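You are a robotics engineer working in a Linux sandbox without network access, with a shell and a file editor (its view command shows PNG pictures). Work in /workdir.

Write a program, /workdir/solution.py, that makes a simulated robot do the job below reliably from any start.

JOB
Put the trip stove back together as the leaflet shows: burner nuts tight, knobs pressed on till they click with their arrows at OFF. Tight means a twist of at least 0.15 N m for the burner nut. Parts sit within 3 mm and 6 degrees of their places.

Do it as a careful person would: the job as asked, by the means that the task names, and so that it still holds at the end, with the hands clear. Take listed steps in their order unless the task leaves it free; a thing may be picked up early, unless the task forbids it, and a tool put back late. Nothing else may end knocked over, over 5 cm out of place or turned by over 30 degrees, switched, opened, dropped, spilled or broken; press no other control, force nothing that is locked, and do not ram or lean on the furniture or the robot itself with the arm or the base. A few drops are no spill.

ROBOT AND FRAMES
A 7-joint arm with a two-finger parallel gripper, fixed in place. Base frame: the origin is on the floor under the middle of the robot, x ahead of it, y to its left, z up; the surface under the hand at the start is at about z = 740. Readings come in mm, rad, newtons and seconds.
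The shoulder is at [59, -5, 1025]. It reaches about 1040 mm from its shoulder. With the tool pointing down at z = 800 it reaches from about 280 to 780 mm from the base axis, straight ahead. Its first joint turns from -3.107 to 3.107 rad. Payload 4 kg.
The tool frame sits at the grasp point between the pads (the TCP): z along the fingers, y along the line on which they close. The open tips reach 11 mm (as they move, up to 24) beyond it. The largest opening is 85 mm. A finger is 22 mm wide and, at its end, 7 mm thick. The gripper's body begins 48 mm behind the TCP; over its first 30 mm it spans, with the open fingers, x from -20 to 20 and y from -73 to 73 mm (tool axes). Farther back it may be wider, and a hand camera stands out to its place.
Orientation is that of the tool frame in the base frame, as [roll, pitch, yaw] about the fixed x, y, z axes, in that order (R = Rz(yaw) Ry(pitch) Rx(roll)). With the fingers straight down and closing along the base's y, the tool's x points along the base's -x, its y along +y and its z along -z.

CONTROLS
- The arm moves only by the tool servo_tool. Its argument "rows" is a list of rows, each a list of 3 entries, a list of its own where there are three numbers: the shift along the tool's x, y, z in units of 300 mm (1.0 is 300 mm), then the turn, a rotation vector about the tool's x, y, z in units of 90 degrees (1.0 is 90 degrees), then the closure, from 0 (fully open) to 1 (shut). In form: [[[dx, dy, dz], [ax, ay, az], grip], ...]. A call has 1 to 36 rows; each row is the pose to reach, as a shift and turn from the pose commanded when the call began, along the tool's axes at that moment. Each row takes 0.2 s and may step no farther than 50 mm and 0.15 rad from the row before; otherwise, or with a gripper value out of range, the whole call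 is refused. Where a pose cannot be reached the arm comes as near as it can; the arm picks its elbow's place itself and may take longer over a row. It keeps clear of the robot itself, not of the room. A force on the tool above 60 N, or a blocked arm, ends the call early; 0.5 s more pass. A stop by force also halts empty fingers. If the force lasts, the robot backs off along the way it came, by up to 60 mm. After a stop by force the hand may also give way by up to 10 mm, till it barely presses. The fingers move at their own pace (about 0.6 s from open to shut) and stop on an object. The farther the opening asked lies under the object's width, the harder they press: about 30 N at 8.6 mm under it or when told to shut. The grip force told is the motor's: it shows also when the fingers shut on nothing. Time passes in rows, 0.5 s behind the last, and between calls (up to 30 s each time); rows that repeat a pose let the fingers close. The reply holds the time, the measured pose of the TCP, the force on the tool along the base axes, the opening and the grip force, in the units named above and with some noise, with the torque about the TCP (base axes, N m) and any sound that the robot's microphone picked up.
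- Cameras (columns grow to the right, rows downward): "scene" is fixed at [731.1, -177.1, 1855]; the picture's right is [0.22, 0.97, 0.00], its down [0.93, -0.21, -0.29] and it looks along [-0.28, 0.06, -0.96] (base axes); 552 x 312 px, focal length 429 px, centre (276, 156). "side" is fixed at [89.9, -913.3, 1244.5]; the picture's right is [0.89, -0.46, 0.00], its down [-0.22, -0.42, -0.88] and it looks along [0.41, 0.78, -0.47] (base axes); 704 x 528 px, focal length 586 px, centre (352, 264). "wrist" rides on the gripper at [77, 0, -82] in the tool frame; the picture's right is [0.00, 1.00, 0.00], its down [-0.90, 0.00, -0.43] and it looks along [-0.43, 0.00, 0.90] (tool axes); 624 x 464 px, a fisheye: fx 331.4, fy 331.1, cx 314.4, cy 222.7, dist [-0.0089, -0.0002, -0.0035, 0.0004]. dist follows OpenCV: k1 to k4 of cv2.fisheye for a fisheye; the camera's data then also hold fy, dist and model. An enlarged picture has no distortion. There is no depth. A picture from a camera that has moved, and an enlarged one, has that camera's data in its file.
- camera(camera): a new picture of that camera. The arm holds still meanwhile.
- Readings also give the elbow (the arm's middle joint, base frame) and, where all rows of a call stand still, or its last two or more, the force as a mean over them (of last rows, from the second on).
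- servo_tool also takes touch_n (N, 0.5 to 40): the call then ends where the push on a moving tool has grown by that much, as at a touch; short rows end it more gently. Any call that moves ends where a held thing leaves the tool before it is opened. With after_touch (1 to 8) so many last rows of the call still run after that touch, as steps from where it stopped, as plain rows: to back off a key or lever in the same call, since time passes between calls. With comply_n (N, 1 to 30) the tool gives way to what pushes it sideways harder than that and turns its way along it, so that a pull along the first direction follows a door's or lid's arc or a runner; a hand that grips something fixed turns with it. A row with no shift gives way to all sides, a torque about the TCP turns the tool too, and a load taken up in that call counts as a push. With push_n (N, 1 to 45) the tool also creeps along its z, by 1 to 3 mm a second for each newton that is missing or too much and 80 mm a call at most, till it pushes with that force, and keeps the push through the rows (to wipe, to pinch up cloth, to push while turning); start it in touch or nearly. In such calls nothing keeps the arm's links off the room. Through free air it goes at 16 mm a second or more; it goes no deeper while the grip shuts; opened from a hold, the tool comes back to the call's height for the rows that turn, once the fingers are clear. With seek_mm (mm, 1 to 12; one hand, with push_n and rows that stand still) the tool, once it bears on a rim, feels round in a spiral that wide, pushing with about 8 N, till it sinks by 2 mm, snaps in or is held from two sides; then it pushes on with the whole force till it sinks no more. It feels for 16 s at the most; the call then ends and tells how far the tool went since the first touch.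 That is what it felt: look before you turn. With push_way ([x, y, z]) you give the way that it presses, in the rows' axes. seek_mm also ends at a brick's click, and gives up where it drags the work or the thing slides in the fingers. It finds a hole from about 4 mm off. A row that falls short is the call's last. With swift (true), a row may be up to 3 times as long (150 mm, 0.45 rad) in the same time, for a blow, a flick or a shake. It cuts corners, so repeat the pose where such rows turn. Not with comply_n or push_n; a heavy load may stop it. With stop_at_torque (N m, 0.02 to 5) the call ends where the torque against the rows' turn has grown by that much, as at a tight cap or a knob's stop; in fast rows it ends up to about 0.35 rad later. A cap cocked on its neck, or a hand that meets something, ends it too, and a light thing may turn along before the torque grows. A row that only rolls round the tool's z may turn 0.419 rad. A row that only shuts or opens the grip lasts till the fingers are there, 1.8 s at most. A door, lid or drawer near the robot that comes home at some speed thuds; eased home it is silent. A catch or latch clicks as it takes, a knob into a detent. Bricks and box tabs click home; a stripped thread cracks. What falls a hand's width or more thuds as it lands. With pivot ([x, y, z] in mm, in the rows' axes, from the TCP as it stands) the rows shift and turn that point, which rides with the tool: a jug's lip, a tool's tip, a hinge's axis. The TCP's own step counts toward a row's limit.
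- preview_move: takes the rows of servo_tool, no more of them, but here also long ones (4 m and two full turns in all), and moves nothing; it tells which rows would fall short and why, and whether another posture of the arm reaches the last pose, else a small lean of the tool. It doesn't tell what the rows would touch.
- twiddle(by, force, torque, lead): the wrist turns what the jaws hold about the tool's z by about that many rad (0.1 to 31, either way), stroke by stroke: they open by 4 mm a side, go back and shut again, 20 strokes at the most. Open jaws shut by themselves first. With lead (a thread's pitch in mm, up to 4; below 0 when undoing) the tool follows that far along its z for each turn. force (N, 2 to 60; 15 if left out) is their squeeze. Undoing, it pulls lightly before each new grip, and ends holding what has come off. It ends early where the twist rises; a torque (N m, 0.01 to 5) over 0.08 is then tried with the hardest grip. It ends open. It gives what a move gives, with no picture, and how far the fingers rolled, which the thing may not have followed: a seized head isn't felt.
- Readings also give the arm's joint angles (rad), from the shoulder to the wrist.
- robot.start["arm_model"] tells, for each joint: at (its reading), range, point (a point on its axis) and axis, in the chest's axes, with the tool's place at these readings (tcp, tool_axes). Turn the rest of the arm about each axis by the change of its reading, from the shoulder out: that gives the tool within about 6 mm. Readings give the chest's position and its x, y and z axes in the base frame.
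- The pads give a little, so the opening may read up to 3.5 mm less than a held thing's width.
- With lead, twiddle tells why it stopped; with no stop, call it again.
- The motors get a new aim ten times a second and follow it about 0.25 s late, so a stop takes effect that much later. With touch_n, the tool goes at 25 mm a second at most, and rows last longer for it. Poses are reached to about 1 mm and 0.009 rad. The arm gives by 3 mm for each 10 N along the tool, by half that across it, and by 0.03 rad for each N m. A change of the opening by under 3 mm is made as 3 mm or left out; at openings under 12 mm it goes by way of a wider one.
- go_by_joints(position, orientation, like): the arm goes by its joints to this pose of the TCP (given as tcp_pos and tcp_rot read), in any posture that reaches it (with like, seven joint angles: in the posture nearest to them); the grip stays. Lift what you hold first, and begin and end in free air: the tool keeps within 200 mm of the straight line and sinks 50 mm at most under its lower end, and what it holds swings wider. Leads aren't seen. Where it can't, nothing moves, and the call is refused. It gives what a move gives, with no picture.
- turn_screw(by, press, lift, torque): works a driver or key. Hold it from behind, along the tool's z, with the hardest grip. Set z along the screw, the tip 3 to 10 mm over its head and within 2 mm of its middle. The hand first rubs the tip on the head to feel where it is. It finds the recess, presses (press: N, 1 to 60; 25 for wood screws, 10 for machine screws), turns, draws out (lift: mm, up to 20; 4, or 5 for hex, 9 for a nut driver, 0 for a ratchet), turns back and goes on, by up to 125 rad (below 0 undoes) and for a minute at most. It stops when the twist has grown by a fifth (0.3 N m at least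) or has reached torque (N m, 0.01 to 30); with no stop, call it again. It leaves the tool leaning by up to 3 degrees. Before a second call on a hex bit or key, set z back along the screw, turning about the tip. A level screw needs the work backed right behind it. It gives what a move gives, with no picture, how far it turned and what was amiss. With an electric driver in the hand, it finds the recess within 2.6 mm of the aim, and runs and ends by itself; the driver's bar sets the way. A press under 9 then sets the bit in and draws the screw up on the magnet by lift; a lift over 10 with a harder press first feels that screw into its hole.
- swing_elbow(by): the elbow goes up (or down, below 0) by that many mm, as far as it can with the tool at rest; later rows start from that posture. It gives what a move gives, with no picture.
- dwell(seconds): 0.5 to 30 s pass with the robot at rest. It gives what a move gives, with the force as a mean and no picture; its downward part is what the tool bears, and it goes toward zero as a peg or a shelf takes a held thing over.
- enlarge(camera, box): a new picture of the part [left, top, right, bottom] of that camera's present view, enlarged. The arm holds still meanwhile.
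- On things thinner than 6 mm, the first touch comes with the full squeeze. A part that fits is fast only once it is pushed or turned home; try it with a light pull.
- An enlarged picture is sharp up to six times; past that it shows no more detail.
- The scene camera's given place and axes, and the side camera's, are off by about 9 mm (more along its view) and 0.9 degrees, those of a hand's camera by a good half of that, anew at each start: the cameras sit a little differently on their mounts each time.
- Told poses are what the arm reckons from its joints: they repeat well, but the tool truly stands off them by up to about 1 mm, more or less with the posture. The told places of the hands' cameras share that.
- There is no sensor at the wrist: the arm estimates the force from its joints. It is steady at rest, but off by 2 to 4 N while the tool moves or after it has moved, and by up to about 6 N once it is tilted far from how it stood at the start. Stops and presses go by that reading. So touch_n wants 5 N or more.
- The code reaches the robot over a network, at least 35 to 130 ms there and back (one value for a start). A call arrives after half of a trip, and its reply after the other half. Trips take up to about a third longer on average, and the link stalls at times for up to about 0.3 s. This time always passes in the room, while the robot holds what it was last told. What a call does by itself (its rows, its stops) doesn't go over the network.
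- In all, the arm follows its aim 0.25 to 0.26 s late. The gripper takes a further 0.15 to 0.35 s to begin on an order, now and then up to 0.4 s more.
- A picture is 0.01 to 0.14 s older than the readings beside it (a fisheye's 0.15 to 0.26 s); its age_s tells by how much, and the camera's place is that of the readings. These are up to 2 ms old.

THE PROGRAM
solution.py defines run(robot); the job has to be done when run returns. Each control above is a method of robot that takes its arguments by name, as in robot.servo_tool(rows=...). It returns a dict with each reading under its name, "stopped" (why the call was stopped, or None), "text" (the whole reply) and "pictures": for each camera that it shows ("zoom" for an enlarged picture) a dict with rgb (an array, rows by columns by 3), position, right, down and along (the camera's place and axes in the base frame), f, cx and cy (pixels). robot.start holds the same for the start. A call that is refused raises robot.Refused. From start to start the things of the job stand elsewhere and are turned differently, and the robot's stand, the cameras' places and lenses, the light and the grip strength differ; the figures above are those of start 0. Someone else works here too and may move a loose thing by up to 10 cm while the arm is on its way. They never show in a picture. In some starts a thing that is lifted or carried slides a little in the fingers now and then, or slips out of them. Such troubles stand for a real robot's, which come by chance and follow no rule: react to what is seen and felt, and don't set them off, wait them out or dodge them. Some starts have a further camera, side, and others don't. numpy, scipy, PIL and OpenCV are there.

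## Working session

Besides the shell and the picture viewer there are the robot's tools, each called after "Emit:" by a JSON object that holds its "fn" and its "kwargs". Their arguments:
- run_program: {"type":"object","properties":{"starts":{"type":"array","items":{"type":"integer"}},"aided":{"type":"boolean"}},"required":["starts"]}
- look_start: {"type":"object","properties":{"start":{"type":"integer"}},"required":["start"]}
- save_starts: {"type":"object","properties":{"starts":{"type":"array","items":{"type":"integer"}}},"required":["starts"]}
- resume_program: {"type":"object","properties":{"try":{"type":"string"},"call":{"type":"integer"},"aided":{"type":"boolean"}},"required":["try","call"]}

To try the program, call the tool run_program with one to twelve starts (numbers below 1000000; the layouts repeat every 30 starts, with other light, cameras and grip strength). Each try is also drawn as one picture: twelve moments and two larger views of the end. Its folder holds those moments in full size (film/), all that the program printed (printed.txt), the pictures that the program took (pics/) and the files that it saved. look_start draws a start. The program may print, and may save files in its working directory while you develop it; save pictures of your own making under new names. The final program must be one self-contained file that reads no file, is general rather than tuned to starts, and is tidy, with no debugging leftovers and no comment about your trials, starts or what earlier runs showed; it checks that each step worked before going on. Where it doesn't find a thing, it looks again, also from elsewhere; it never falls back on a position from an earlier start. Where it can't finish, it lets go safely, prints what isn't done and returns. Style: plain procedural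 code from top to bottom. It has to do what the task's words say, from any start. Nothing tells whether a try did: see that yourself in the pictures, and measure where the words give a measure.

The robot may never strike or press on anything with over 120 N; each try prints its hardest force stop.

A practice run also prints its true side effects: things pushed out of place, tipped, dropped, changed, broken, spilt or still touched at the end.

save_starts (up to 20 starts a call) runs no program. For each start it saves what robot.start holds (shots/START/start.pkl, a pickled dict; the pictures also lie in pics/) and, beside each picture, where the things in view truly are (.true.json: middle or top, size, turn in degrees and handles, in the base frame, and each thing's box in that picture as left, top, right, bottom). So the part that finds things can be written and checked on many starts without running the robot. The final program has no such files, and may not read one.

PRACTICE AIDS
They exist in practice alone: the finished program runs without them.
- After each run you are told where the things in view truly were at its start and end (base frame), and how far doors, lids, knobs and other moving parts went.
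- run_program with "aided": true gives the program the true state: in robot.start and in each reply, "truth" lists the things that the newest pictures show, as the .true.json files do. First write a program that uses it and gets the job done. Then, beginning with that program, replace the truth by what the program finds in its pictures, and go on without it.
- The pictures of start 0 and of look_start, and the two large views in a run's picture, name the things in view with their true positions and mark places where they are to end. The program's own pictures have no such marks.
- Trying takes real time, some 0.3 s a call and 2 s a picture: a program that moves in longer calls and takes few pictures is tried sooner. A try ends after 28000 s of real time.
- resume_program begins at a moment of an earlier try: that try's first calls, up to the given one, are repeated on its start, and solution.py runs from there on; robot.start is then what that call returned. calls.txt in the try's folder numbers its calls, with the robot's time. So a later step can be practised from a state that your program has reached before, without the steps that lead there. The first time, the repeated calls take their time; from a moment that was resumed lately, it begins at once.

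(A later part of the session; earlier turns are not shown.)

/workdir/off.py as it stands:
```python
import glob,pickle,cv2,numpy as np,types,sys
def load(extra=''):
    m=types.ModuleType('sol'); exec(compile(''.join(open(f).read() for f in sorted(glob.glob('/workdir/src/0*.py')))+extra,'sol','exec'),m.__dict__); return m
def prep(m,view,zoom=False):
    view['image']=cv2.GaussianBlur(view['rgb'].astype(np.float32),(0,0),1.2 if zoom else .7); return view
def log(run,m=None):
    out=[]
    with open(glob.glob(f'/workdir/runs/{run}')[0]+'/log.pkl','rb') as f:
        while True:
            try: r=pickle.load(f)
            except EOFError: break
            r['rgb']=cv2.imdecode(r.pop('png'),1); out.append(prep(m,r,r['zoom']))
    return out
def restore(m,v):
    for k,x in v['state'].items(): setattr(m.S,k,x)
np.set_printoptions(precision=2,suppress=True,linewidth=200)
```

Emit:
{"fn": "run_program", "kwargs": {"starts": [13,15,0,3,4,7,10,12,14,16], "aided": true}}

```text
start 13: the program ran to its end; ended at 1203 s after 553 calls; force stops 0; side effects: none; picture: runs/019_start13/film.png
truly, at the start (base frame, mm): trip stove middle [436.0, 32.0, 792.0], turned -92.0 degrees; drip pan middle [248.0, 363.0, 748.0], turned 45.0 degrees; brass flame ring middle [241.0, 489.0, 744.0], turned -161.0 degrees; copper simmer ring middle [468.0, 504.0, 744.0], turned -174.0 degrees; copper simmer ring middle [601.0, 473.0, 744.0], turned -67.0 degrees; black burner plate middle [239.0, 44.0, 744.0], turned -106.0 degrees; brass flame ring middle [339.0, 597.0, 744.0], turned -134.0 degrees; black burner plate middle [245.0, -85.0, 744.0], turned -36.0 degrees; drip pan middle [434.0, 401.0, 748.0], turned 178.0 degrees; iron grate bar middle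 [310.0, -232.0, 779.0], turned -90.0 degrees; iron grate bar middle [310.0, -274.0, 779.0], turned -90.0 degrees; green windscreen middle [471.0, -300.0, 802.0], turned -90.0 degrees; green windscreen middle [425.0, -300.0, 802.0], turned -90.0 degrees; iron grate bar middle [310.0, -316.0, 779.0], turned -90.0 degrees; iron grate bar middle [310.0, -358.0, 779.0], turned -90.0 degrees; green windscreen middle [551.0, -300.0, 802.0], turned -90.0 degrees
truly, at the end (base frame, mm): trip stove middle [436.0, 32.0, 792.0], turned -92.0 degrees; drip pan middle [447.0, -56.0, 803.0], turned 45.0 degrees; brass flame ring middle [448.0, -56.0, 815.0], turned -162.0 degrees; copper simmer ring middle [447.0, -56.0, 823.0], turned -170.0 degrees; copper simmer ring middle [454.0, 134.0, 823.0], turned -69.0 degrees; black burner plate middle [447.0, -56.0, 831.0], turned -107.0 degrees; brass flame ring middle [454.0, 134.0, 815.0], turned -139.0 degrees; black burner plate middle [454.0, 134.0, 831.0], turned -38.0 degrees; drip pan middle [455.0, 134.0, 803.0], turned 178.0 degrees; iron grate bar middle [457.0, 179.0, 826.0], turned -92.0 degrees; iron grate bar middle [453.0, 89.0, 826.0], turned -92.0 degrees; green windscreen middle [552.0, 133.0, 849.0], turned -92.0 degrees; green windscreen middle [454.0, 237.0, 849.0], turned -2.0 degrees; iron grate bar middle [449.0, -11.0, 826.0], turned -92.0 degrees; iron grate bar middle [446.0, -101.0, 826.0], turned -92.0 degrees; green windscreen middle [440.0, -160.0, 849.0], turned -2.0 degrees

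start 15: the program ran to its end; ended at 1086 s after 496 calls; force stops 0; side effects: none; picture: runs/019_start15/film.png
truly, at the start (base frame, mm): trip stove middle [465.0, 310.0, 792.0], turned -41.0 degrees; drip pan middle [125.0, 420.0, 748.0], turned -35.0 degrees; brass flame ring middle [12.0, 520.0, 744.0], turned -16.0 degrees; copper simmer ring middle [122.0, 564.0, 744.0], turned -68.0 degrees; copper simmer ring middle [51.0, 612.0, 744.0], turned -20.0 degrees; black burner plate middle [423.0, 73.0, 744.0], turned 88.0 degrees; brass flame ring middle [317.0, 758.0, 744.0], turned 28.0 degrees; black burner plate middle [312.0, 156.0, 744.0], turned 82.0 degrees; drip pan middle [232.0, 516.0, 748.0], turned -46.0 degrees; iron grate bar middle [560.0, 20.0, 779.0], turned -45.0 degrees; iron grate bar middle [590.0, -10.0, 779.0], turned -45.0 degrees; green windscreen middle [722.0, 86.0, 802.0], turned -45.0 degrees; green windscreen middle [689.0, 53.0, 802.0], turned -45.0 degrees; iron grate bar middle [619.0, -39.0, 779.0], turned -45.0 degrees; iron grate bar middle [649.0, -69.0, 779.0], turned -45.0 degrees; green windscreen middle [778.0, 142.0, 802.0], turned -45.0 degrees
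truly, at the end (base frame, mm): trip stove middle [465.0, 310.0, 792.0], turned -41.0 degrees; drip pan middle [541.0, 265.0, 803.0], turned -35.0 degrees; brass flame ring middle [540.0, 265.0, 815.0], turned -17.0 degrees; copper simmer ring middle [540.0, 264.0, 823.0], turned -70.0 degrees; copper simmer ring middle [397.0, 389.0, 823.0], turned -22.0 degrees; black burner plate middle [397.0, 389.0, 831.0], turned 85.0 degrees; brass flame ring middle [397.0, 389.0, 815.0], turned 16.0 degrees; black burner plate middle [540.0, 264.0, 831.0], turned 79.0 degrees; drip pan middle [398.0, 390.0, 803.0], turned -47.0 degrees; iron grate bar middle [363.0, 418.0, 826.0], turned -41.0 degrees; iron grate bar middle [431.0, 359.0, 826.0], turned -41.0 degrees; green windscreen middle [459.0, 463.0, 849.0], turned -41.0 degrees; green windscreen middle [315.0, 455.0, 849.0], turned -131.0 degrees; iron grate bar middle [506.0, 294.0, 826.0], turned -41.0 degrees; iron grate bar middle [575.0, 235.0, 826.0], turned -41.0 degrees; green windscreen middle [616.0, 194.0, 849.0], turned -131.0 degrees

start 0: the program ran to its end; ended at 1072 s after 473 calls; force stops 0; side effects: none; picture: runs/019_start0/film.png
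truly, at the start (base frame, mm): trip stove middle [445.0, -108.0, 792.0], turned -91.0 degrees; drip pan middle [270.0, 202.0, 748.0], turned -94.0 degrees; brass flame ring middle [509.0, 430.0, 744.0], turned -61.0 degrees; copper simmer ring middle [329.0, 337.0, 744.0], turned 71.0 degrees; copper simmer ring middle [628.0, 204.0, 744.0], turned -11.0 degrees; black burner plate middle [254.0, -57.0, 744.0], turned -88.0 degrees; brass flame ring middle [289.0, 422.0, 744.0], turned -12.0 degrees; black burner plate middle [256.0, -145.0, 744.0], turned 19.0 degrees; drip pan middle [410.0, 215.0, 748.0], turned -163.0 degrees; iron grate bar middle [310.0, -382.0, 779.0], turned -90.0 degrees; iron grate bar middle [310.0, -424.0, 779.0], turned -90.0 degrees; green windscreen middle [471.0, -450.0, 802.0], turned -90.0 degrees; green windscreen middle [425.0, -450.0, 802.0], turned -90.0 degrees; iron grate bar middle [310.0, -466.0, 779.0], turned -90.0 degrees; iron grate bar middle [310.0, -508.0, 779.0], turned -90.0 degrees; green windscreen middle [551.0, -450.0, 802.0], turned -90.0 degrees
truly, at the end (base frame, mm): trip stove middle [445.0, -108.0, 792.0], turned -91.0 degrees; drip pan middle [459.0, -196.0, 803.0], turned -94.0 degrees; brass flame ring middle [461.0, -6.0, 815.0], turned -62.0 degrees; copper simmer ring middle [459.0, -196.0, 823.0], turned 72.0 degrees; copper simmer ring middle [461.0, -5.0, 823.0], turned -13.0 degrees; black burner plate middle [458.0, -195.0, 831.0], turned -67.0 degrees; brass flame ring middle [459.0, -196.0, 815.0], turned -14.0 degrees; black burner plate middle [460.0, -5.0, 831.0], turned 18.0 degrees; drip pan middle [461.0, -6.0, 803.0], turned -163.0 degrees; iron grate bar middle [461.0, 39.0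, 826.0], turned -91.0 degrees; iron grate bar middle [460.0, -51.0, 826.0], turned -90.0 degrees; green windscreen middle [558.0, -4.0, 849.0], turned -90.0 degrees; green windscreen middle [457.0, 97.0, 849.0], turned -1.0 degrees; iron grate bar middle [459.0, -151.0, 826.0], turned -91.0 degrees; iron grate bar middle [459.0, -241.0, 826.0], turned -90.0 degrees; green windscreen middle [454.0, -301.0, 849.0], turned 0.0 degrees

start 3: the program ran to its end; ended at 1086 s after 509 calls; force stops 0; side effects: none; picture: runs/019_start3/film.png
truly, at the start (base frame, mm): trip stove middle [524.0, -98.0, 792.0], turned -94.0 degrees; drip pan middle [336.0, 218.0, 748.0], turned -85.0 degrees; brass flame ring middle [321.0, 381.0, 744.0], turned -125.0 degrees; copper simmer ring middle [493.0, 436.0, 744.0], turned -141.0 degrees; copper simmer ring middle [640.0, 297.0, 744.0], turned 149.0 degrees; black burner plate middle [322.0, -295.0, 744.0], turned -135.0 degrees; brass flame ring middle [727.0, 208.0, 744.0], turned -161.0 degrees; black burner plate middle [317.0, -143.0, 744.0], turned -96.0 degrees; drip pan middle [473.0, 199.0, 748.0], turned -87.0 degrees; iron grate bar middle [360.0, -382.0, 779.0], turned -90.0 degrees; iron grate bar middle [360.0, -424.0, 779.0], turned -90.0 degrees; green windscreen middle [521.0, -450.0, 802.0], turned -90.0 degrees; green windscreen middle [475.0, -450.0, 802.0], turned -90.0 degrees; iron grate bar middle [360.0, -466.0, 779.0], turned -90.0 degrees; iron grate bar middle [360.0, -508.0, 779.0], turned -90.0 degrees; green windscreen middle [601.0, -450.0, 802.0], turned -90.0 degrees
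truly, at the end (base frame, mm): trip stove middle [524.0, -98.0, 792.0], turned -93.0 degrees; drip pan middle [534.0, -186.0, 803.0], turned -85.0 degrees; brass flame ring middle [534.0, -186.0, 815.0], turned -126.0 degrees; copper simmer ring middle [533.0, -186.0, 823.0], turned -142.0 degrees; copper simmer ring middle [545.0, 3.0, 823.0], turned 148.0 degrees; black burner plate middle [544.0, 4.0, 831.0], turned -103.0 degrees; brass flame ring middle [545.0, 4.0, 815.0], turned 140.0 degrees; black burner plate middle [533.0, -186.0, 831.0], turned -99.0 degrees; drip pan middle [546.0, 4.0, 803.0], turned -99.0 degrees; iron grate bar middle [548.0, 49.0, 826.0], turned -94.0 degrees; iron grate bar middle [542.0, -41.0, 826.0], turned -94.0 degrees; green windscreen middle [641.0, 1.0, 849.0], turned -93.0 degrees; green windscreen middle [547.0, 107.0, 849.0], turned -3.0 degrees; iron grate bar middle [537.0, -141.0, 826.0], turned -94.0 degrees; iron grate bar middle [531.0, -231.0, 826.0], turned -94.0 degrees; green windscreen middle [523.0, -288.0, 849.0], turned -3.0 degrees

start 4: the program ran to its end; ended at 1127 s after 513 calls; force stops 0; side effects: none; picture: runs/019_start4/film.png
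truly, at the start (base frame, mm): trip stove middle [483.0, -152.0, 792.0], turned -92.0 degrees; drip pan middle [261.0, 205.0, 748.0], turned -2.0 degrees; brass flame ring middle [629.0, 249.0, 744.0], turned -131.0 degrees; copper simmer ring middle [239.0, 388.0, 744.0], turned -77.0 degrees; copper simmer ring middle [597.0, 158.0, 744.0], turned -17.0 degrees; black burner plate middle [289.0, -114.0, 744.0], turned -161.0 degrees; brass flame ring middle [332.0, 349.0, 744.0], turned 4.0 degrees; black burner plate middle [248.0, -339.0, 744.0], turned 62.0 degrees; drip pan middle [403.0, 169.0, 748.0], turned -111.0 degrees; iron grate bar middle [310.0, -432.0, 779.0], turned -90.0 degrees; iron grate bar middle [310.0, -474.0, 779.0], turned -90.0 degrees; green windscreen middle [471.0, -500.0, 802.0], turned -90.0 degrees; green windscreen middle [425.0, -500.0, 802.0], turned -90.0 degrees; iron grate bar middle [310.0, -516.0, 779.0], turned -90.0 degrees; iron grate bar middle [310.0, -558.0, 779.0], turned -90.0 degrees; green windscreen middle [551.0, -500.0, 802.0], turned -90.0 degrees
truly, at the end (base frame, mm): trip stove middle [483.0, -152.0, 792.0], turned -92.0 degrees; drip pan middle [496.0, -240.0, 803.0], turned -2.0 degrees; brass flame ring middle [501.0, -49.0, 815.0], turned -136.0 degrees; copper simmer ring middle [495.0, -239.0, 823.0], turned -78.0 degrees; black burner plate middle [494.0, -239.0, 831.0], turned -164.0 degrees; brass flame ring middle [495.0, -240.0, 815.0], turned 3.0 degrees; black burner plate middle [500.0, -49.0, 831.0], turned 59.0 degrees; drip pan middle [501.0, -50.0, 803.0], turned -105.0 degrees; iron grate bar middle [502.0, -5.0, 826.0], turned -91.0 degrees; iron grate bar middle [499.0, -95.0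, 826.0], turned -92.0 degrees; green windscreen middle [601.0, -50.0, 849.0], turned -92.0 degrees; green windscreen middle [499.0, 53.0, 849.0], turned -2.0 degrees; iron grate bar middle [496.0, -195.0, 826.0], turned -92.0 degrees; iron grate bar middle [493.0, -285.0, 826.0], turned -92.0 degrees; green windscreen middle [487.0, -345.0, 849.0], turned -2.0 degrees; green windscreen middle [592.0, -246.0, 849.0], turned -92.0 degrees

start 7: the program ran to its end; ended at 1198 s after 526 calls; force stops 0; side effects: none; picture: runs/019_start7/film.png
truly, at the start (base frame, mm): trip stove middle [492.0, -18.0, 792.0], turned -89.0 degrees; drip pan middle [356.0, 280.0, 748.0], turned -83.0 degrees; brass flame ring middle [384.0, 543.0, 744.0], turned 87.0 degrees; copper simmer ring middle [325.0, 439.0, 744.0], turned -138.0 degrees; copper simmer ring middle [503.0, 451.0, 744.0], turned 74.0 degrees; black burner plate middle [297.0, -12.0, 744.0], turned -32.0 degrees; brass flame ring middle [628.0, 472.0, 744.0], turned -58.0 degrees; black burner plate middle [309.0, -167.0, 744.0], turned 74.0 degrees; drip pan middle [485.0, 337.0, 748.0], turned -1.0 degrees; iron grate bar middle [360.0, -282.0, 779.0], turned -90.0 degrees; iron grate bar middle [360.0, -324.0, 779.0], turned -90.0 degrees; green windscreen middle [521.0, -350.0, 802.0], turned -90.0 degrees; green windscreen middle [475.0, -350.0, 802.0], turned -90.0 degrees; iron grate bar middle [360.0, -366.0, 779.0], turned -90.0 degrees; iron grate bar middle [360.0, -408.0, 779.0], turned -90.0 degrees; green windscreen middle [601.0, -350.0, 802.0], turned -90.0 degrees
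truly, at the end (base frame, mm): trip stove middle [492.0, -18.0, 792.0], turned -89.0 degrees; drip pan middle [509.0, -105.0, 803.0], turned -83.0 degrees; brass flame ring middle [508.0, -104.0, 815.0], turned 86.0 degrees; copper simmer ring middle [508.0, -105.0, 823.0], turned -140.0 degrees; copper simmer ring middle [506.0, 85.0, 823.0], turned 73.0 degrees; black burner plate middle [508.0, -105.0, 831.0], turned -33.0 degrees; brass flame ring middle [506.0, 85.0, 815.0], turned -72.0 degrees; black burner plate middle [506.0, 85.0, 831.0], turned 76.0 degrees; drip pan middle [506.0, 85.0, 803.0], turned -1.0 degrees; iron grate bar middle [505.0, 130.0, 826.0], turned -89.0 degrees; iron grate bar middle [507.0, 40.0, 826.0], turned -89.0 degrees; green windscreen middle [603.0, 90.0, 849.0], turned -89.0 degrees; green windscreen middle [501.0, 189.0, 849.0], turned -179.0 degrees; iron grate bar middle [508.0, -60.0, 826.0], turned -89.0 degrees; iron grate bar middle [510.0, -150.0, 826.0], turned -89.0 degrees; green windscreen middle [603.0, -345.0, 769.0], turned -92.0 degrees
Not done: no loose windscreen was found

start 10: the program ran to its end; ended at 1287 s after 609 calls; force stops 0; side effects: none; picture: runs/019_start10/film.png
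truly, at the start (base frame, mm): trip stove middle [354.0, 446.0, 792.0], turned -44.0 degrees; drip pan middle [1.0, 508.0, 748.0], turned -43.0 degrees; brass flame ring middle [-136.0, 658.0, 744.0], turned 97.0 degrees; copper simmer ring middle [32.0, 689.0, 744.0], turned -138.0 degrees; copper simmer ring middle [237.0, 740.0, 744.0], turned 27.0 degrees; black burner plate middle [219.0, 282.0, 744.0], turned -155.0 degrees; brass flame ring middle [-27.0, 643.0, 744.0], turned -45.0 degrees; black burner plate middle [287.0, 209.0, 744.0], turned -5.0 degrees; drip pan middle [99.0, 624.0, 748.0], turned -42.0 degrees; iron grate bar middle [454.0, 126.0, 779.0], turned -45.0 degrees; iron grate bar middle [484.0, 96.0, 779.0], turned -45.0 degrees; green windscreen middle [616.0, 192.0, 802.0], turned -45.0 degrees; green windscreen middle [583.0, 159.0, 802.0], turned -45.0 degrees; iron grate bar middle [513.0, 67.0, 779.0], turned -45.0 degrees; iron grate bar middle [543.0, 37.0, 779.0], turned -45.0 degrees; green windscreen middle [672.0, 248.0, 802.0], turned -45.0 degrees
truly, at the end (base frame, mm): trip stove middle [354.0, 446.0, 792.0], turned -44.0 degrees; drip pan middle [427.0, 397.0, 803.0], turned -44.0 degrees; brass flame ring middle [290.0, 527.0, 815.0], turned 95.0 degrees; copper simmer ring middle [427.0, 396.0, 823.0], turned -140.0 degrees; black burner plate middle [289.0, 527.0, 831.0], turned -158.0 degrees; brass flame ring middle [427.0, 396.0, 815.0], turned -46.0 degrees; black burner plate middle [427.0, 396.0, 831.0], turned -8.0 degrees; drip pan middle [290.0, 528.0, 803.0], turned -42.0 degrees; iron grate bar middle [257.0, 559.0, 826.0], turned -44.0 degrees; iron grate bar middle [322.0, 496.0, 826.0], turned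 -44.0 degrees; green windscreen middle [354.0, 599.0, 849.0], turned -44.0 degrees; green windscreen middle [210.0, 598.0, 849.0], turned -134.0 degrees; iron grate bar middle [394.0, 428.0, 826.0], turned -44.0 degrees; iron grate bar middle [460.0, 365.0, 826.0], turned -44.0 degrees; green windscreen middle [502.0, 321.0, 849.0], turned -134.0 degrees; green windscreen middle [495.0, 464.0, 849.0], turned -44.0 degrees

start 12: the program ran to its end; ended at 2087 s after 1034 calls; force stops 0; side effects: none; picture: runs/019_start12/film.png
truly, at the start (base frame, mm): trip stove middle [517.0, 286.0, 792.0], turned -40.0 degrees; drip pan middle [154.0, 361.0, 748.0], turned -45.0 degrees; brass flame ring middle [111.0, 623.0, 744.0], turned 57.0 degrees; copper simmer ring middle [-5.0, 508.0, 744.0], turned 92.0 degrees; copper simmer ring middle [432.0, 675.0, 744.0], turned -69.0 degrees; black burner plate middle [445.0, 64.0, 744.0], turned 36.0 degrees; brass flame ring middle [88.0, 468.0, 744.0], turned 44.0 degrees; black burner plate middle [500.0, -18.0, 744.0], turned -7.0 degrees; drip pan middle [241.0, 476.0, 748.0], turned 20.0 degrees; iron grate bar middle [595.0, -16.0, 779.0], turned -45.0 degrees; iron grate bar middle [625.0, -45.0, 779.0], turned -45.0 degrees; green windscreen middle [757.0, 50.0, 802.0], turned -45.0 degrees; green windscreen middle [725.0, 18.0, 802.0], turned -45.0 degrees; iron grate bar middle [655.0, -75.0, 779.0], turned -45.0 degrees; iron grate bar middle [684.0, -105.0, 779.0], turned -45.0 degrees; green windscreen middle [814.0, 107.0, 802.0], turned -45.0 degrees
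truly, at the end (base frame, mm): trip stove middle [517.0, 286.0, 792.0], turned -40.0 degrees; drip pan middle [594.0, 241.0, 803.0], turned -45.0 degrees; brass flame ring middle [448.0, 364.0, 815.0], turned 57.0 degrees; copper simmer ring middle [593.0, 241.0, 823.0], turned 91.0 degrees; copper simmer ring middle [448.0, 364.0, 823.0], turned -70.0 degrees; black burner plate middle [592.0, 241.0, 831.0], turned 34.0 degrees; brass flame ring middle [593.0, 241.0, 815.0], turned 43.0 degrees; black burner plate middle [448.0, 363.0, 831.0], turned -89.0 degrees; drip pan middle [448.0, 364.0, 803.0], turned 20.0 degrees; iron grate bar middle [414.0, 393.0, 826.0], turned -40.0 degrees; iron grate bar middle [482.0, 335.0, 826.0], turned -40.0 degrees; green windscreen middle [509.0, 440.0, 849.0], turned -40.0 degrees; green windscreen middle [363.0, 430.0, 849.0], turned -130.0 degrees; iron grate bar middle [559.0, 270.0, 826.0], turned -40.0 degrees; iron grate bar middle [628.0, 213.0, 826.0], turned -40.0 degrees; green windscreen middle [818.0, 100.0, 770.0], turned -43.0 degrees
Not done: no loose windscreen was found

start 14: the program ran to its end; ended at 1108 s after 494 calls; force stops 0; side effects: none; picture: runs/019_start14/film.png
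truly, at the start (base frame, mm): trip stove middle [546.0, -162.0, 792.0], turned -90.0 degrees; drip pan middle [353.0, 144.0, 748.0], turned 145.0 degrees; brass flame ring middle [545.0, 278.0, 744.0], turned 166.0 degrees; copper simmer ring middle [308.0, 323.0, 744.0], turned 154.0 degrees; copper simmer ring middle [322.0, 399.0, 744.0], turned 19.0 degrees; black burner plate middle [333.0, -119.0, 744.0], turned -118.0 degrees; brass flame ring middle [461.0, 341.0, 744.0], turned 5.0 degrees; black burner plate middle [311.0, -258.0, 744.0], turned 113.0 degrees; drip pan middle [710.0, 207.0, 748.0], turned -10.0 degrees; iron grate bar middle [360.0, -432.0, 779.0], turned -90.0 degrees; iron grate bar middle [360.0, -474.0, 779.0], turned -90.0 degrees; green windscreen middle [521.0, -500.0, 802.0], turned -90.0 degrees; green windscreen middle [475.0, -500.0, 802.0], turned -90.0 degrees; iron grate bar middle [360.0, -516.0, 779.0], turned -90.0 degrees; iron grate bar middle [360.0, -558.0, 779.0], turned -90.0 degrees; green windscreen middle [601.0, -500.0, 802.0], turned -90.0 degrees
truly, at the end (base frame, mm): trip stove middle [546.0, -162.0, 792.0], turned -90.0 degrees; drip pan middle [561.0, -249.0, 803.0], turned 144.0 degrees; brass flame ring middle [561.0, -59.0, 815.0], turned -162.0 degrees; copper simmer ring middle [560.0, -249.0, 823.0], turned 153.0 degrees; copper simmer ring middle [562.0, -59.0, 823.0], turned 17.0 degrees; black burner plate middle [560.0, -249.0, 831.0], turned -120.0 degrees; brass flame ring middle [560.0, -249.0, 815.0], turned 5.0 degrees; black burner plate middle [561.0, -59.0, 831.0], turned 111.0 degrees; drip pan middle [562.0, -59.0, 803.0], turned -10.0 degrees; iron grate bar middle [561.0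, -14.0, 826.0], turned -91.0 degrees; iron grate bar middle [561.0, -104.0, 826.0], turned -90.0 degrees; green windscreen middle [657.0, -56.0, 849.0], turned -90.0 degrees; green windscreen middle [557.0, 49.0, 849.0], turned 180.0 degrees; iron grate bar middle [560.0, -204.0, 826.0], turned -91.0 degrees; iron grate bar middle [560.0, -294.0, 826.0], turned -91.0 degrees; green windscreen middle [555.0, -354.0, 849.0], turned 0.0 degrees

start 16: the program ran to its end; ended at 1058 s after 461 calls; force stops 0; side effects: none; picture: runs/019_start16/film.png
truly, at the start (base frame, mm): trip stove middle [507.0, -164.0, 792.0], turned -87.0 degrees; drip pan middle [325.0, 186.0, 748.0], turned -79.0 degrees; brass flame ring middle [599.0, 293.0, 744.0], turned 175.0 degrees; copper simmer ring middle [386.0, 294.0, 744.0], turned 161.0 degrees; copper simmer ring middle [630.0, 163.0, 744.0], turned -4.0 degrees; black burner plate middle [309.0, -263.0, 744.0], turned 71.0 degrees; brass flame ring middle [778.0, 72.0, 744.0], turned -138.0 degrees; black burner plate middle [306.0, -116.0, 744.0], turned 60.0 degrees; drip pan middle [473.0, 158.0, 748.0], turned -100.0 degrees; iron grate bar middle [360.0, -432.0, 779.0], turned -90.0 degrees; iron grate bar middle [360.0, -474.0, 779.0], turned -90.0 degrees; green windscreen middle [521.0, -500.0, 802.0], turned -90.0 degrees; green windscreen middle [475.0, -500.0, 802.0], turned -90.0 degrees; iron grate bar middle [360.0, -516.0, 779.0], turned -90.0 degrees; iron grate bar middle [360.0, -558.0, 779.0], turned -90.0 degrees; green windscreen middle [601.0, -500.0, 802.0], turned -90.0 degrees
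truly, at the end (base frame, mm): trip stove middle [507.0, -164.0, 792.0], turned -87.0 degrees; drip pan middle [527.0, -250.0, 803.0], turned -79.0 degrees; brass flame ring middle [526.0, -250.0, 815.0], turned 174.0 degrees; copper simmer ring middle [525.0, -250.0, 823.0], turned 159.0 degrees; copper simmer ring middle [516.0, -60.0, 823.0], turned -28.0 degrees; black burner plate middle [516.0, -60.0, 831.0], turned 68.0 degrees; brass flame ring middle [516.0, -60.0, 815.0], turned -105.0 degrees; black burner plate middle [525.0, -250.0, 831.0], turned 57.0 degrees; drip pan middle [516.0, -60.0, 803.0], turned -100.0 degrees; iron grate bar middle [514.0, -15.0, 826.0], turned -87.0 degrees; iron grate bar middle [519.0, -105.0, 826.0], turned -87.0 degrees; green windscreen middle [612.0, -52.0, 849.0], turned -87.0 degrees; green windscreen middle [507.0, 45.0, 849.0], turned -177.0 degrees; iron grate bar middle [523.0, -205.0, 826.0], turned -87.0 degrees; iron grate bar middle [528.0, -295.0, 826.0], turned -87.0 degrees; green windscreen middle [526.0, -353.0, 849.0], turned -177.0 degrees
```

```bash
cd /workdir; for s in 13 15 0 3 4 7 10 12 14 16; do echo == $s; grep -nE "LOST|STUCK|NOT SEATED|ASTRAY|MOVED|seek|stood" runs/019_start$s/say.txt | cut -c1-170; done
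```

```text
== 13
6:[  76.2] LOST drip pan stopped in row 8: the held thing left the tool; the commanded pose is now the measured one
11:[  92.0] LOST drip pan stopped in row 6: the held thing left the tool; the commanded pose is now the measured one
36:[ 191.3] LOST brass ring stopped in row 8: the held thing left the tool; the commanded pose is now the measured one
127:[ 916.1] stood gap 9.6 [ 0.75  0.   65.06] [ 0.5   0.   64.26] 9.7
132:[ 940.6] stood gap 10.5 [ 1.07  0.   64.26] [ 0.89  0.   64.66] 9.7
== 15
== 0
155:[1037.2] ASTRAY True None
157:[1052.6] stood gap 4.9 [ 1.92  0.   85.55] [ 2.35  0.   84.83] 2.8
== 3
== 4
13:[ 104.6] LOST drip pan stopped in row 4: the held thing left the tool; the commanded pose is now the measured one
38:[ 196.1] LOST copper ring stopped in row 15: the held thing left the tool; the commanded pose is now the measured one
126:[ 897.0] stood gap 12.1 [ 0.49  0.   65.33] [ 0.56  0.   64.53] 9.6
137:[ 945.8] stood gap 12.4 [ 1.62  0.   65.02] [ 1.88  0.   64.42] 9.6
== 7
27:[ 164.2] LOST brass ring stopped in row 10: the held thing left the tool; the commanded pose is now the measured one
45:[ 254.1] LOST copper ring stopped in row 5: the held thing left the tool; the commanded pose is now the measured one
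105:[ 841.5] in hand knob [-1.87  0.14  0.  ] 0.53 [-1.58 -0.2  -1.02] -4.9 0.66 MOVED
172:[1132.3] LOST windscreen None
== 10
45:[ 222.3] NOT SEATED copper ring
156:[1054.2] ASTRAY True None
158:[1069.2] stood gap 4.7 [-0.96  0.   84.71] [ 0.86  0.   86.04] 3.2
159:[1073.9] ASTRAY True None
161:[1088.8] stood gap 5.0 [ 0.86  0.   86.04] [ 0.98  0.   85.85] 3.2
162:[1093.6] ASTRAY True None
164:[1108.5] stood gap 5.0 [ 0.98  0.   85.85] [ 0.94  0.   86.26] 3.2
165:[1113.2] ASTRAY True None
167:[1128.2] stood gap 5.1 [ 0.94  0.   86.26] [ 1.14  0.   85.86] 3.2
168:[1133.0] ASTRAY True None
170:[1147.8] stood gap 4.9 [ 1.14  0.   85.86] [ 0.95  0.   86.16] 3.2
171:[1152.6] ASTRAY True None
173:[1167.5] stood gap 5.0 [ 0.95  0.   86.16] [ 1.41  0.   85.36] 3.2
174:[1172.2] ASTRAY True None
175:[1175.5] STUCK windscreen None
179:[1232.1] ASTRAY True None
181:[1247.4] stood gap 5.4 [-0.39  0.   83.81] [-1.54  0.   86.18] 3.2
182:[1252.2] ASTRAY True None
184:[1267.2] stood gap 5.0 [-1.54  0.   86.18] [-1.66  0.   86.16] 3.2
== 12
141:[1008.1] ASTRAY True None
143:[1025.3] stood gap 4.7 [-0.25  0.   84.98] [ 0.33  0.   84.65] 2.8
144:[1031.3] ASTRAY True None
146:[1048.7] stood gap 4.8 [ 0.33  0.   84.65] [ 0.67  0.   84.45] 2.8
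147:[1054.7] ASTRAY True None
149:[1072.0] stood gap 5.1 [ 0.67  0.   84.45] [ 0.17  0.   84.55] 2.8
164:[1155.0] ASTRAY True None
166:[1170.6] stood gap 4.6 [-14.86   0.    80.24] [-16.01   0.    80.19] 2.8
167:[1175.4] ASTRAY True None
169:[1190.9] stood gap 4.5 [-16.01   0.    80.19] [-16.04   0.    79.95] 2.8
170:[1195.7] ASTRAY True None
172:[1211.4] stood gap 4.8 [-16.04   0.    79.95] [-16.14   0.    79.53] 2.8
173:[1216.0] ASTRAY True None
175:[1231.5] stood gap 5.2 [-16.14   0.    79.53] [-15.98   0.    79.51] 2.8
176:[1236.3] ASTRAY True None
178:[1251.8] stood gap 4.9 [-15.98   0.    79.51] [-15.81   0.    79.54] 2.8
179:[1256.7] ASTRAY True None
181:[1272.0] stood gap 5.0 [-15.81   0.    79.54] [-15.56   0.    79.58] 2.8
182:[1276.8] ASTRAY True None
183:[1280.3] STUCK windscreen None
187:[1329.2] ASTRAY True None
189:[1344.9] stood gap 4.9 [-14.9    0.    78.68] [-15.05   0.    78.5 ] 2.8
190:[1349.5] ASTRAY True None
192:[1365.1] stood gap 4.8 [-15.05   0.    78.5 ] [-15.52   0.    78.78] 2.8
193:[1369.7] ASTRAY True None
195:[1385.7] stood gap 4.7 [-15.52   0.    78.78] [-15.89   0.    78.61] 2.8
196:[1390.3] ASTRAY True None
198:[1405.8] stood gap 4.9 [-15.89   0.    78.61] [-15.82   0.    78.52] 2.8
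199:[1410.4] ASTRAY True None
201:[1426.8] stood gap 4.8 [-15.82   0.    78.52] [-16.17   0.    78.44] 2.8
202:[1431.5] ASTRAY True None
204:[1447.8] stood gap 4.8 [-16.17   0.    78.44] [-15.85   0.    78.13] 2.8
205:[1453.1] ASTRAY True None
206:[1456.7] STUCK windscreen None
210:[1499.0] ASTRAY True None
212:[1514.6] stood gap 4.9 [-14.95   0.    79.21] [-17.43   0.    79.44] 2.8
213:[1519.2] ASTRAY True None
215:[1535.3] stood gap 4.3 [-17.43   0.    79.44] [-16.6    0.    77.89] 2.8
216:[1540.0] ASTRAY True None
218:[1555.5] stood gap 5.2 [-16.6    0.    77.89] [-16.64   0.    78.23] 2.8
219:[1560.1] ASTRAY True None
221:[1575.7] stood gap 5.1 [-16.64   0.    78.23] [-16.02   0.    78.23] 2.8
222:[1580.3] ASTRAY True None
224:[1596.3] stood gap 4.9 [-16.02   0.    78.23] [-16.3    0.    78.12] 2.8
225:[1600.9] ASTRAY True None
227:[1616.5] stood gap 5.2 [-16.3    0.    78.12] [-16.49   0.    78.39] 2.8
228:[1621.1] ASTRAY True None
229:[1624.6] STUCK windscreen None
233:[1664.9] ASTRAY True None
235:[1680.9] stood gap 4.8 [-14.15   0.    78.78] [-14.14   0.    78.61] 2.8
236:[1685.5] ASTRAY True None
238:[1701.7] stood gap 4.9 [-14.14   0.    78.61] [-14.14   0.    78.73] 2.8
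239:[1706.3] ASTRAY True None
241:[1722.3] stood gap 4.8 [-14.14   0.    78.73] [-14.13   0.    78.52] 2.8
242:[1726.9] ASTRAY True None
244:[1742.8] stood gap 5.2 [-14.13   0.    78.52] [-14.13   0.    77.95] 2.8
245:[1747.5] ASTRAY True None
247:[1763.5] stood gap 5.0 [-14.13   0.    77.95] [-14.12   0.    77.87] 2.8
248:[1768.1] ASTRAY True None
250:[1784.2] stood gap 4.9 [-14.12   0.    77.87] [-14.12   0.    78.91] 2.8
251:[1788.9] ASTRAY True None
252:[1792.4] STUCK windscreen None
256:[1846.8] ASTRAY True None
258:[1862.1] stood gap 5.2 [-18.74   0.    78.36] [-19.53   0.    78.46] 2.8
259:[1866.9] ASTRAY True None
261:[1882.7] stood gap 4.7 [-19.53   0.    78.46] [-15.74   0.    78.2 ] 2.8
262:[1887.5] ASTRAY True None
264:[1903.1] stood gap 6.0 [-15.74   0.    78.2 ] [-19.35   0.    79.34] 2.8
265:[1907.7] ASTRAY True None
267:[1923.2] stood gap 3.6 [-19.35   0.    79.34] [-15.55   0.    78.14] 2.8
268:[1928.0] ASTRAY True None
270:[1943.7] stood gap 6.1 [-15.55   0.    78.14] [-19.53   0.    79.28] 2.8
271:[1948.5] ASTRAY True None
273:[1964.0] stood gap 3.8 [-19.53   0.    79.28] [-15.73   0.    78.08] 2.8
274:[1968.9] ASTRAY True None
275:[1972.4] STUCK windscreen None
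== 14
== 16
```

```bash
cd /workdir && tail -32 runs/019_start7/say.txt | cut -c1-170; echo; tail -45 runs/019_start12/say.txt | cut -c1-170
```

```text
[ 986.9] grasp grate bar short 0.2  lean -0.00 open 26
[ 988.1] shut 10.1 37.0 [-1.0, 1.9, 0.8]
[ 995.0] end grate bar [ 0.76 -1.07 -0.  ] 1.00
[ 998.5] settled [ 0.08 -0.14 20.8 ] [-0.11 -0.06 -0.19]
[1000.3] insert grate bar (0, 0) gap -0.2 [0.12 0.09] [-1.6, 0.7, 6.3] 9.5 
[1004.5] there grate bar [-0.28 -0.71  0.  ] 0.99
[1011.2] room [-126.48  -83.75  -49.93] 0.0
[1014.6] grasp windscreen short 0.4  lean -0.00 open 19.5
[1015.8] shut 3.1 32.6 [2.6, 1.7, -0.2]
[1026.0] end windscreen [ 0.22 -0.11  0.  ] 0.88
[1034.1] settled [ 0.65 -0.45 32.31] [0.11 0.   0.22]
[1037.1] insert windscreen (0, 0) gap 0.0 [ 0.26 -0.12] [-0.1, -0.2, 1.6] 3.1 stopped in row 9: th
[1040.3] there windscreen [ 1.17 -3.29  0.  ] 0.87
[1048.9] room [-76.32 -33.59] -6.66235666118191
[1053.7] grasp windscreen short -1.0  lean -0.00 open 12.5
[1054.9] shut 2.8 32.4 [0.7, -0.1, 0.3]
[1063.7] end windscreen [ 0.   -0.35 -0.  ] 1.00
[1071.1] settled [ 0.32 -0.04 31.88] [-0.23  0.06  0.15]
[1073.5] insert windscreen (0, 0) gap -0.3 [-0.3 -0.7] [-2.4, -1.3, 6.2] 2.8 
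[1077.5] there windscreen [-0.09 -0.27  0.  ] 0.91
[1090.3] room [-43.51] 0.0
[1093.7] grasp windscreen short -0.3  lean -0.00 open 12.5
[1095.1] shut 3.1 32.9 [2.4, 0.2, -0.2]
[1101.2] end windscreen [-0.05 -1.86 -0.  ] 1.00
[1109.2] settled [-0.71  0.46 31.45] [ 0.   -0.11  0.12]
[1111.6] insert windscreen (0, 0) gap -0.4 [ 0.24 -0.11] [-0.5, 0.0, 4.6] 2.8 
[1115.5] there windscreen [-0.22 -2.81  0.  ] 0.91
[1126.5] room [] 0
[1129.9] grasp windscreen short -0.8  lean -0.00 open 19.5
[1131.1] shut 3.1 32.5 [1.1, -0.4, 1.7]
[1132.3] LOST windscreen None
[1132.3] HEARD servo_tool : thud

[1657.5] grasp windscreen short -1.4  lean -0.28 open 19.5
[1658.7] shut 2.8 19.9 [-0.4, 1.6, 1.2]
[1664.9] ASTRAY True None
[1680.9] end windscreen [ 0.   -1.25  0.  ] 0.92
[1680.9] stood gap 4.8 [-14.15   0.    78.78] [-14.14   0.    78.61] 2.8
[1685.5] ASTRAY True None
[1701.7] end windscreen [ 0.   -1.27 -0.  ] 1.00
[1701.7] stood gap 4.9 [-14.14   0.    78.61] [-14.14   0.    78.73] 2.8
[1706.3] ASTRAY True None
[1722.3] end windscreen [ 0.   -1.61  0.  ] 1.00
[1722.3] stood gap 4.8 [-14.14   0.    78.73] [-14.13   0.    78.52] 2.8
[1726.9] ASTRAY True None
[1742.8] end windscreen [ 0.   -0.99  0.  ] 1.00
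[1742.8] stood gap 5.2 [-14.13   0.    78.52] [-14.13   0.    77.95] 2.8
[1747.5] ASTRAY True None
[1763.5] end windscreen [ 0.   -1.09 -0.  ] 0.92
[1763.5] stood gap 5.0 [-14.13   0.    77.95] [-14.12   0.    77.87] 2.8
[1768.1] ASTRAY True None
[1784.2] end windscreen [-0.   -1.46  0.  ] 0.92
[1784.2] stood gap 4.9 [-14.12   0.    77.87] [-14.12   0.    78.91] 2.8
[1788.9] ASTRAY True None
[1792.4] STUCK windscreen None
[1835.6] room [] 0
[1839.2] grasp windscreen short 0.2  lean -0.32 open 19.5
[1840.4] shut 3.1 19.2 [-5.1, -3.4, 0.8]
[1846.8] ASTRAY True None
[1862.1] end windscreen [-0.84  0.58 -0.  ] 0.90
[1862.1] stood gap 5.2 [-18.74   0.    78.36] [-19.53   0.    78.46] 2.8
[1866.9] ASTRAY True None
[1882.7] end windscreen [ 4.    0.46 -0.  ] 0.83
[1882.7] stood gap 4.7 [-19.53   0.    78.46] [-15.74   0.    78.2 ] 2.8
[1887.5] ASTRAY True None
[1903.1] end windscreen [-3.8   0.59  0.  ] 0.90
[1903.1] stood gap 6.0 [-15.74   0.    78.2 ] [-19.35   0.    79.34] 2.8
[1907.7] ASTRAY True None
[1923.2] end windscreen [ 4.    0.21 -0.  ] 0.75
[1923.2] stood gap 3.6 [-19.35   0.    79.34] [-15.55   0.    78.14] 2.8
[1928.0] ASTRAY True None
[1943.7] end windscreen [-4.19  0.7   0.  ] 0.76
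[1943.7] stood gap 6.1 [-15.55   0.    78.14] [-19.53   0.    79.28] 2.8
[1948.5] ASTRAY True None
[1964.0] end windscreen [4.   0.74 0.  ] 0.75
[1964.0] stood gap 3.8 [-19.53   0.    79.28] [-15.73   0.    78.08] 2.8
[1968.9] ASTRAY True None
[1972.4] STUCK windscreen None
```

View /workdir/runs/019_start7/film.png

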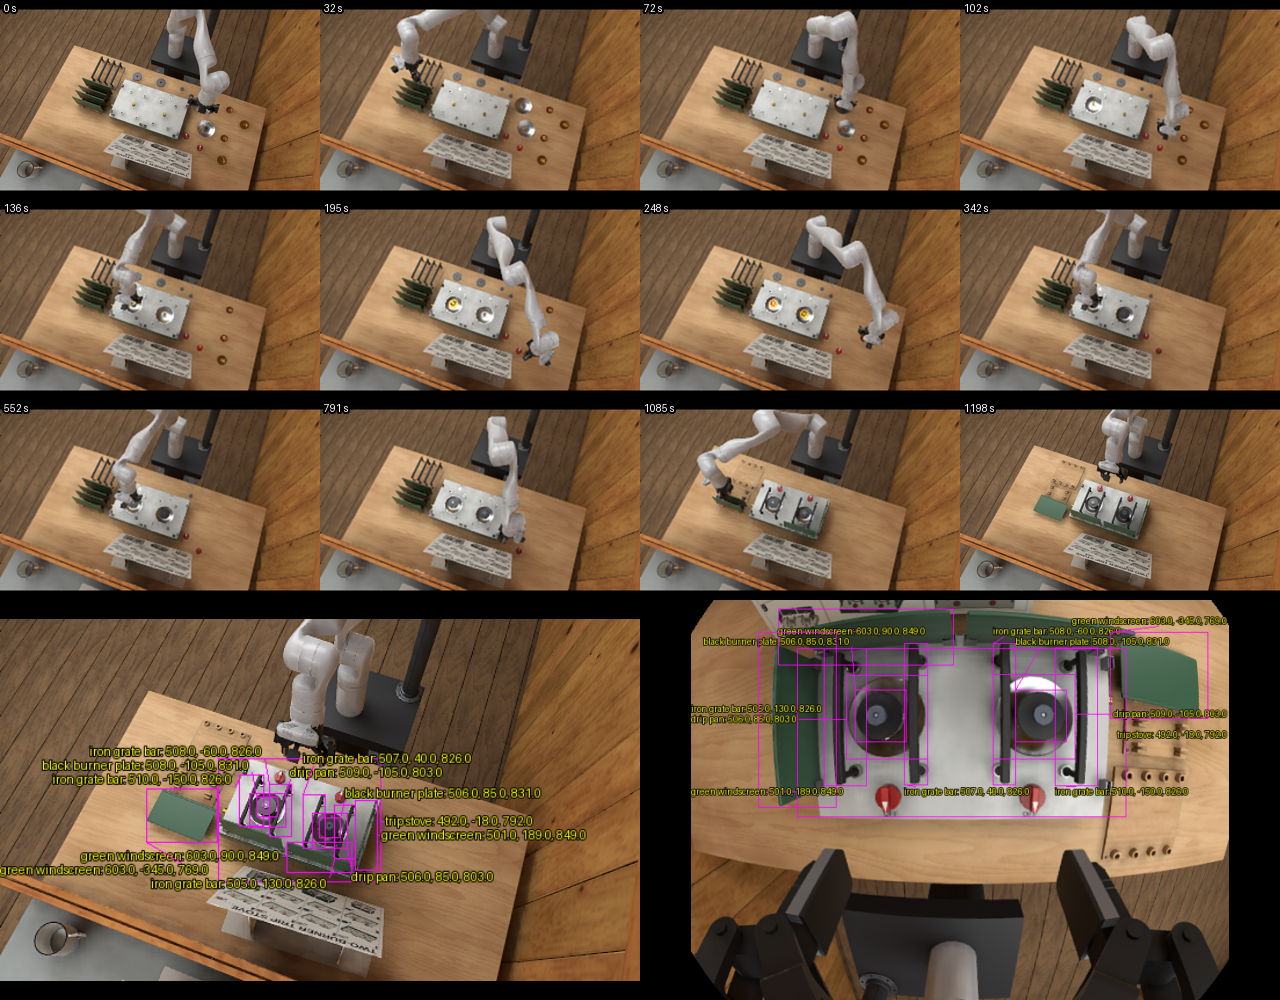

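```bash
cd /workdir && cat tc.py lv.py x20.py; python3 tc.py 019_start7 1126 1145 | cut -c1-260
```

```text
from cl import *
import sys
run,a,b=sys.argv[1],float(sys.argv[2]),float(sys.argv[3])
for name,k,r in calls(run):
    if a<r['t']<b:
        t,rel=held(r)
        print(r['t'],name[:5],len(k.get('rows',[])),r['tcp_pos'],r['tcp_rot'],r['grip_width'],r['ft_force'],'j7 %.1f'%r['joint angles'][6],'' if t is None else '%s t%d h%d'%(rel,t['tilt'],t['foot_top_z'][1]-t['foot_top_z'][0]),(r['stopped'] or '')[11:50])
import off,sys,cv2,numpy as np
def sheet(ims,labels,w=420,cols=3,out='v/a.png'):
    T=[]
    for im,l in zip(ims,labels):
        s=w/max(im.shape[:2]); t=cv2.resize(im,None,fx=s,fy=s,interpolation=cv2.INTER_AREA); t=np.ascontiguousarray(t)
        cv2.putText(t,l,(3,14),0,0.45,(255,255,0),1); T.append(t)
    H=max(t.shape[0] for t in T)
    T=[np.pad(t,((0,H-t.shape[0]),(0,w-t.shape[1]),(0,0))) for t in T]
    while len(T)%cols: T.append(T[0]*0)
    cv2.imwrite(out,np.vstack([np.hstack(T[i:i+cols]) for i in range(0,len(T),cols)])[...,::-1])
if __name__=='__main__':
    L=off.log(sys.argv[1]); 
    if len(sys.argv)==2:
        print(' '.join('%d:%s@%.0f'%(i,v['tag'][:6],v['t']) for i,v in enumerate(L))); sys.exit()
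    if sys.argv[2]=='t': idx=[i for i,v in enumerate(L) if float(sys.argv[3])<=v['t']<=float(sys.argv[4])]
    else: idx=[int(a) for a in sys.argv[2:]]
    sheet([L[i]['rgb'] for i in idx],['%d %s %.0f'%(i,L[i]['tag'],L[i]['t']) for i in idx],w=420 if len(idx)<=9 else 320,cols=3 if len(idx)<=9 else 4)
from cl import *
import sys,glob,os
for run in sorted(sum([glob.glob('runs/'+a) for a in sys.argv[1:]],[])):
    C=calls(os.path.basename(run))
    for i,(name,k,r) in enumerate(C):
        if r['stopped'] and 'left the tool' in r['stopped']:
            j=i-1
            while C[j-1][2]['grip_force']>12: j-=1
            print(run[5:],'grasp t',C[j][2]['t'],C[j][2]['tcp_pos'],'w',C[j][2]['grip_width'],'| lost t',r['t'],r['tcp_pos'],'w',r['grip_width'],r['stopped'][:22],'of',len(k['rows']), 'heard' in r['text'])
            a={(t['name'],tuple(t['centre'])) for t in C[j][2].get('truth') or []}
            for m in range(i,min(i+4,len(C))):
                new=[(t['name'],t['centre'],t['tilt']) for t in C[m][2].get('truth') or [] if (t['name'],tuple(t['centre'])) not in a and t['name']!='trip stove' and not any(n==t['name'] and np.linalg.norm(np.array(c)-t['centre'])<1.5 for n,c in a)]
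            print('     ',new)
1126.5 servo 1 [599.0, -351.1, 887.5] [-3.14, 0.002, 1.573] 19.9 [-1.0, 1.6, 0.1] j7 2.0  
1129.9 servo 14 [599.8, -350.7, 832.2] [-3.14, 0.002, 1.573] 19.9 [-1.4, -0.6, 2.1] j7 2.0 [ 0.8  1.2 30.2] t2 h108 
1131.1 servo 1 [601.3, -350.3, 833.2] [3.135, 0.002, 1.57] 3.1 [1.1, -0.4, 1.7] j7 2.0 [ 0.4  0.5 31.2] t1 h108 
1132.3 servo 3 [599.5, -350.3, 860.0] [-3.14, 0.0, 1.573] 3.1 [-0.5, -1.0, 0.3] j7 2.0 [ 1.3 -0.4 33. ] t1 h109 
1137.3 servo 22 [551.9, -320.1, 1049.9] [-3.138, -0.232, -0.576] 85.1 [0.1, 0.1, 0.7] j7 -0.0  
1141.6 servo 7 [492.2, -321.0, 1018.6] [-3.14, -0.232, -0.639] 85.1 [0.7, 0.8, 1.2] j7 -0.0  
```

```bash
cd /workdir; ls runs/019_start7 runs/019_start7/film
```

```text
runs/019_start7:
calls.pkl
calls.txt
film
film.png
log.pkl
pics
printed.txt
say.txt
solution.py

runs/019_start7/film:
00_0s.png
01_32s.png
02_72s.png
03_102s.png
04_136s.png
05_195s.png
06_248s.png
07_342s.png
08_552s.png
09_791s.png
10_1085s.png
11_1198s.png
```

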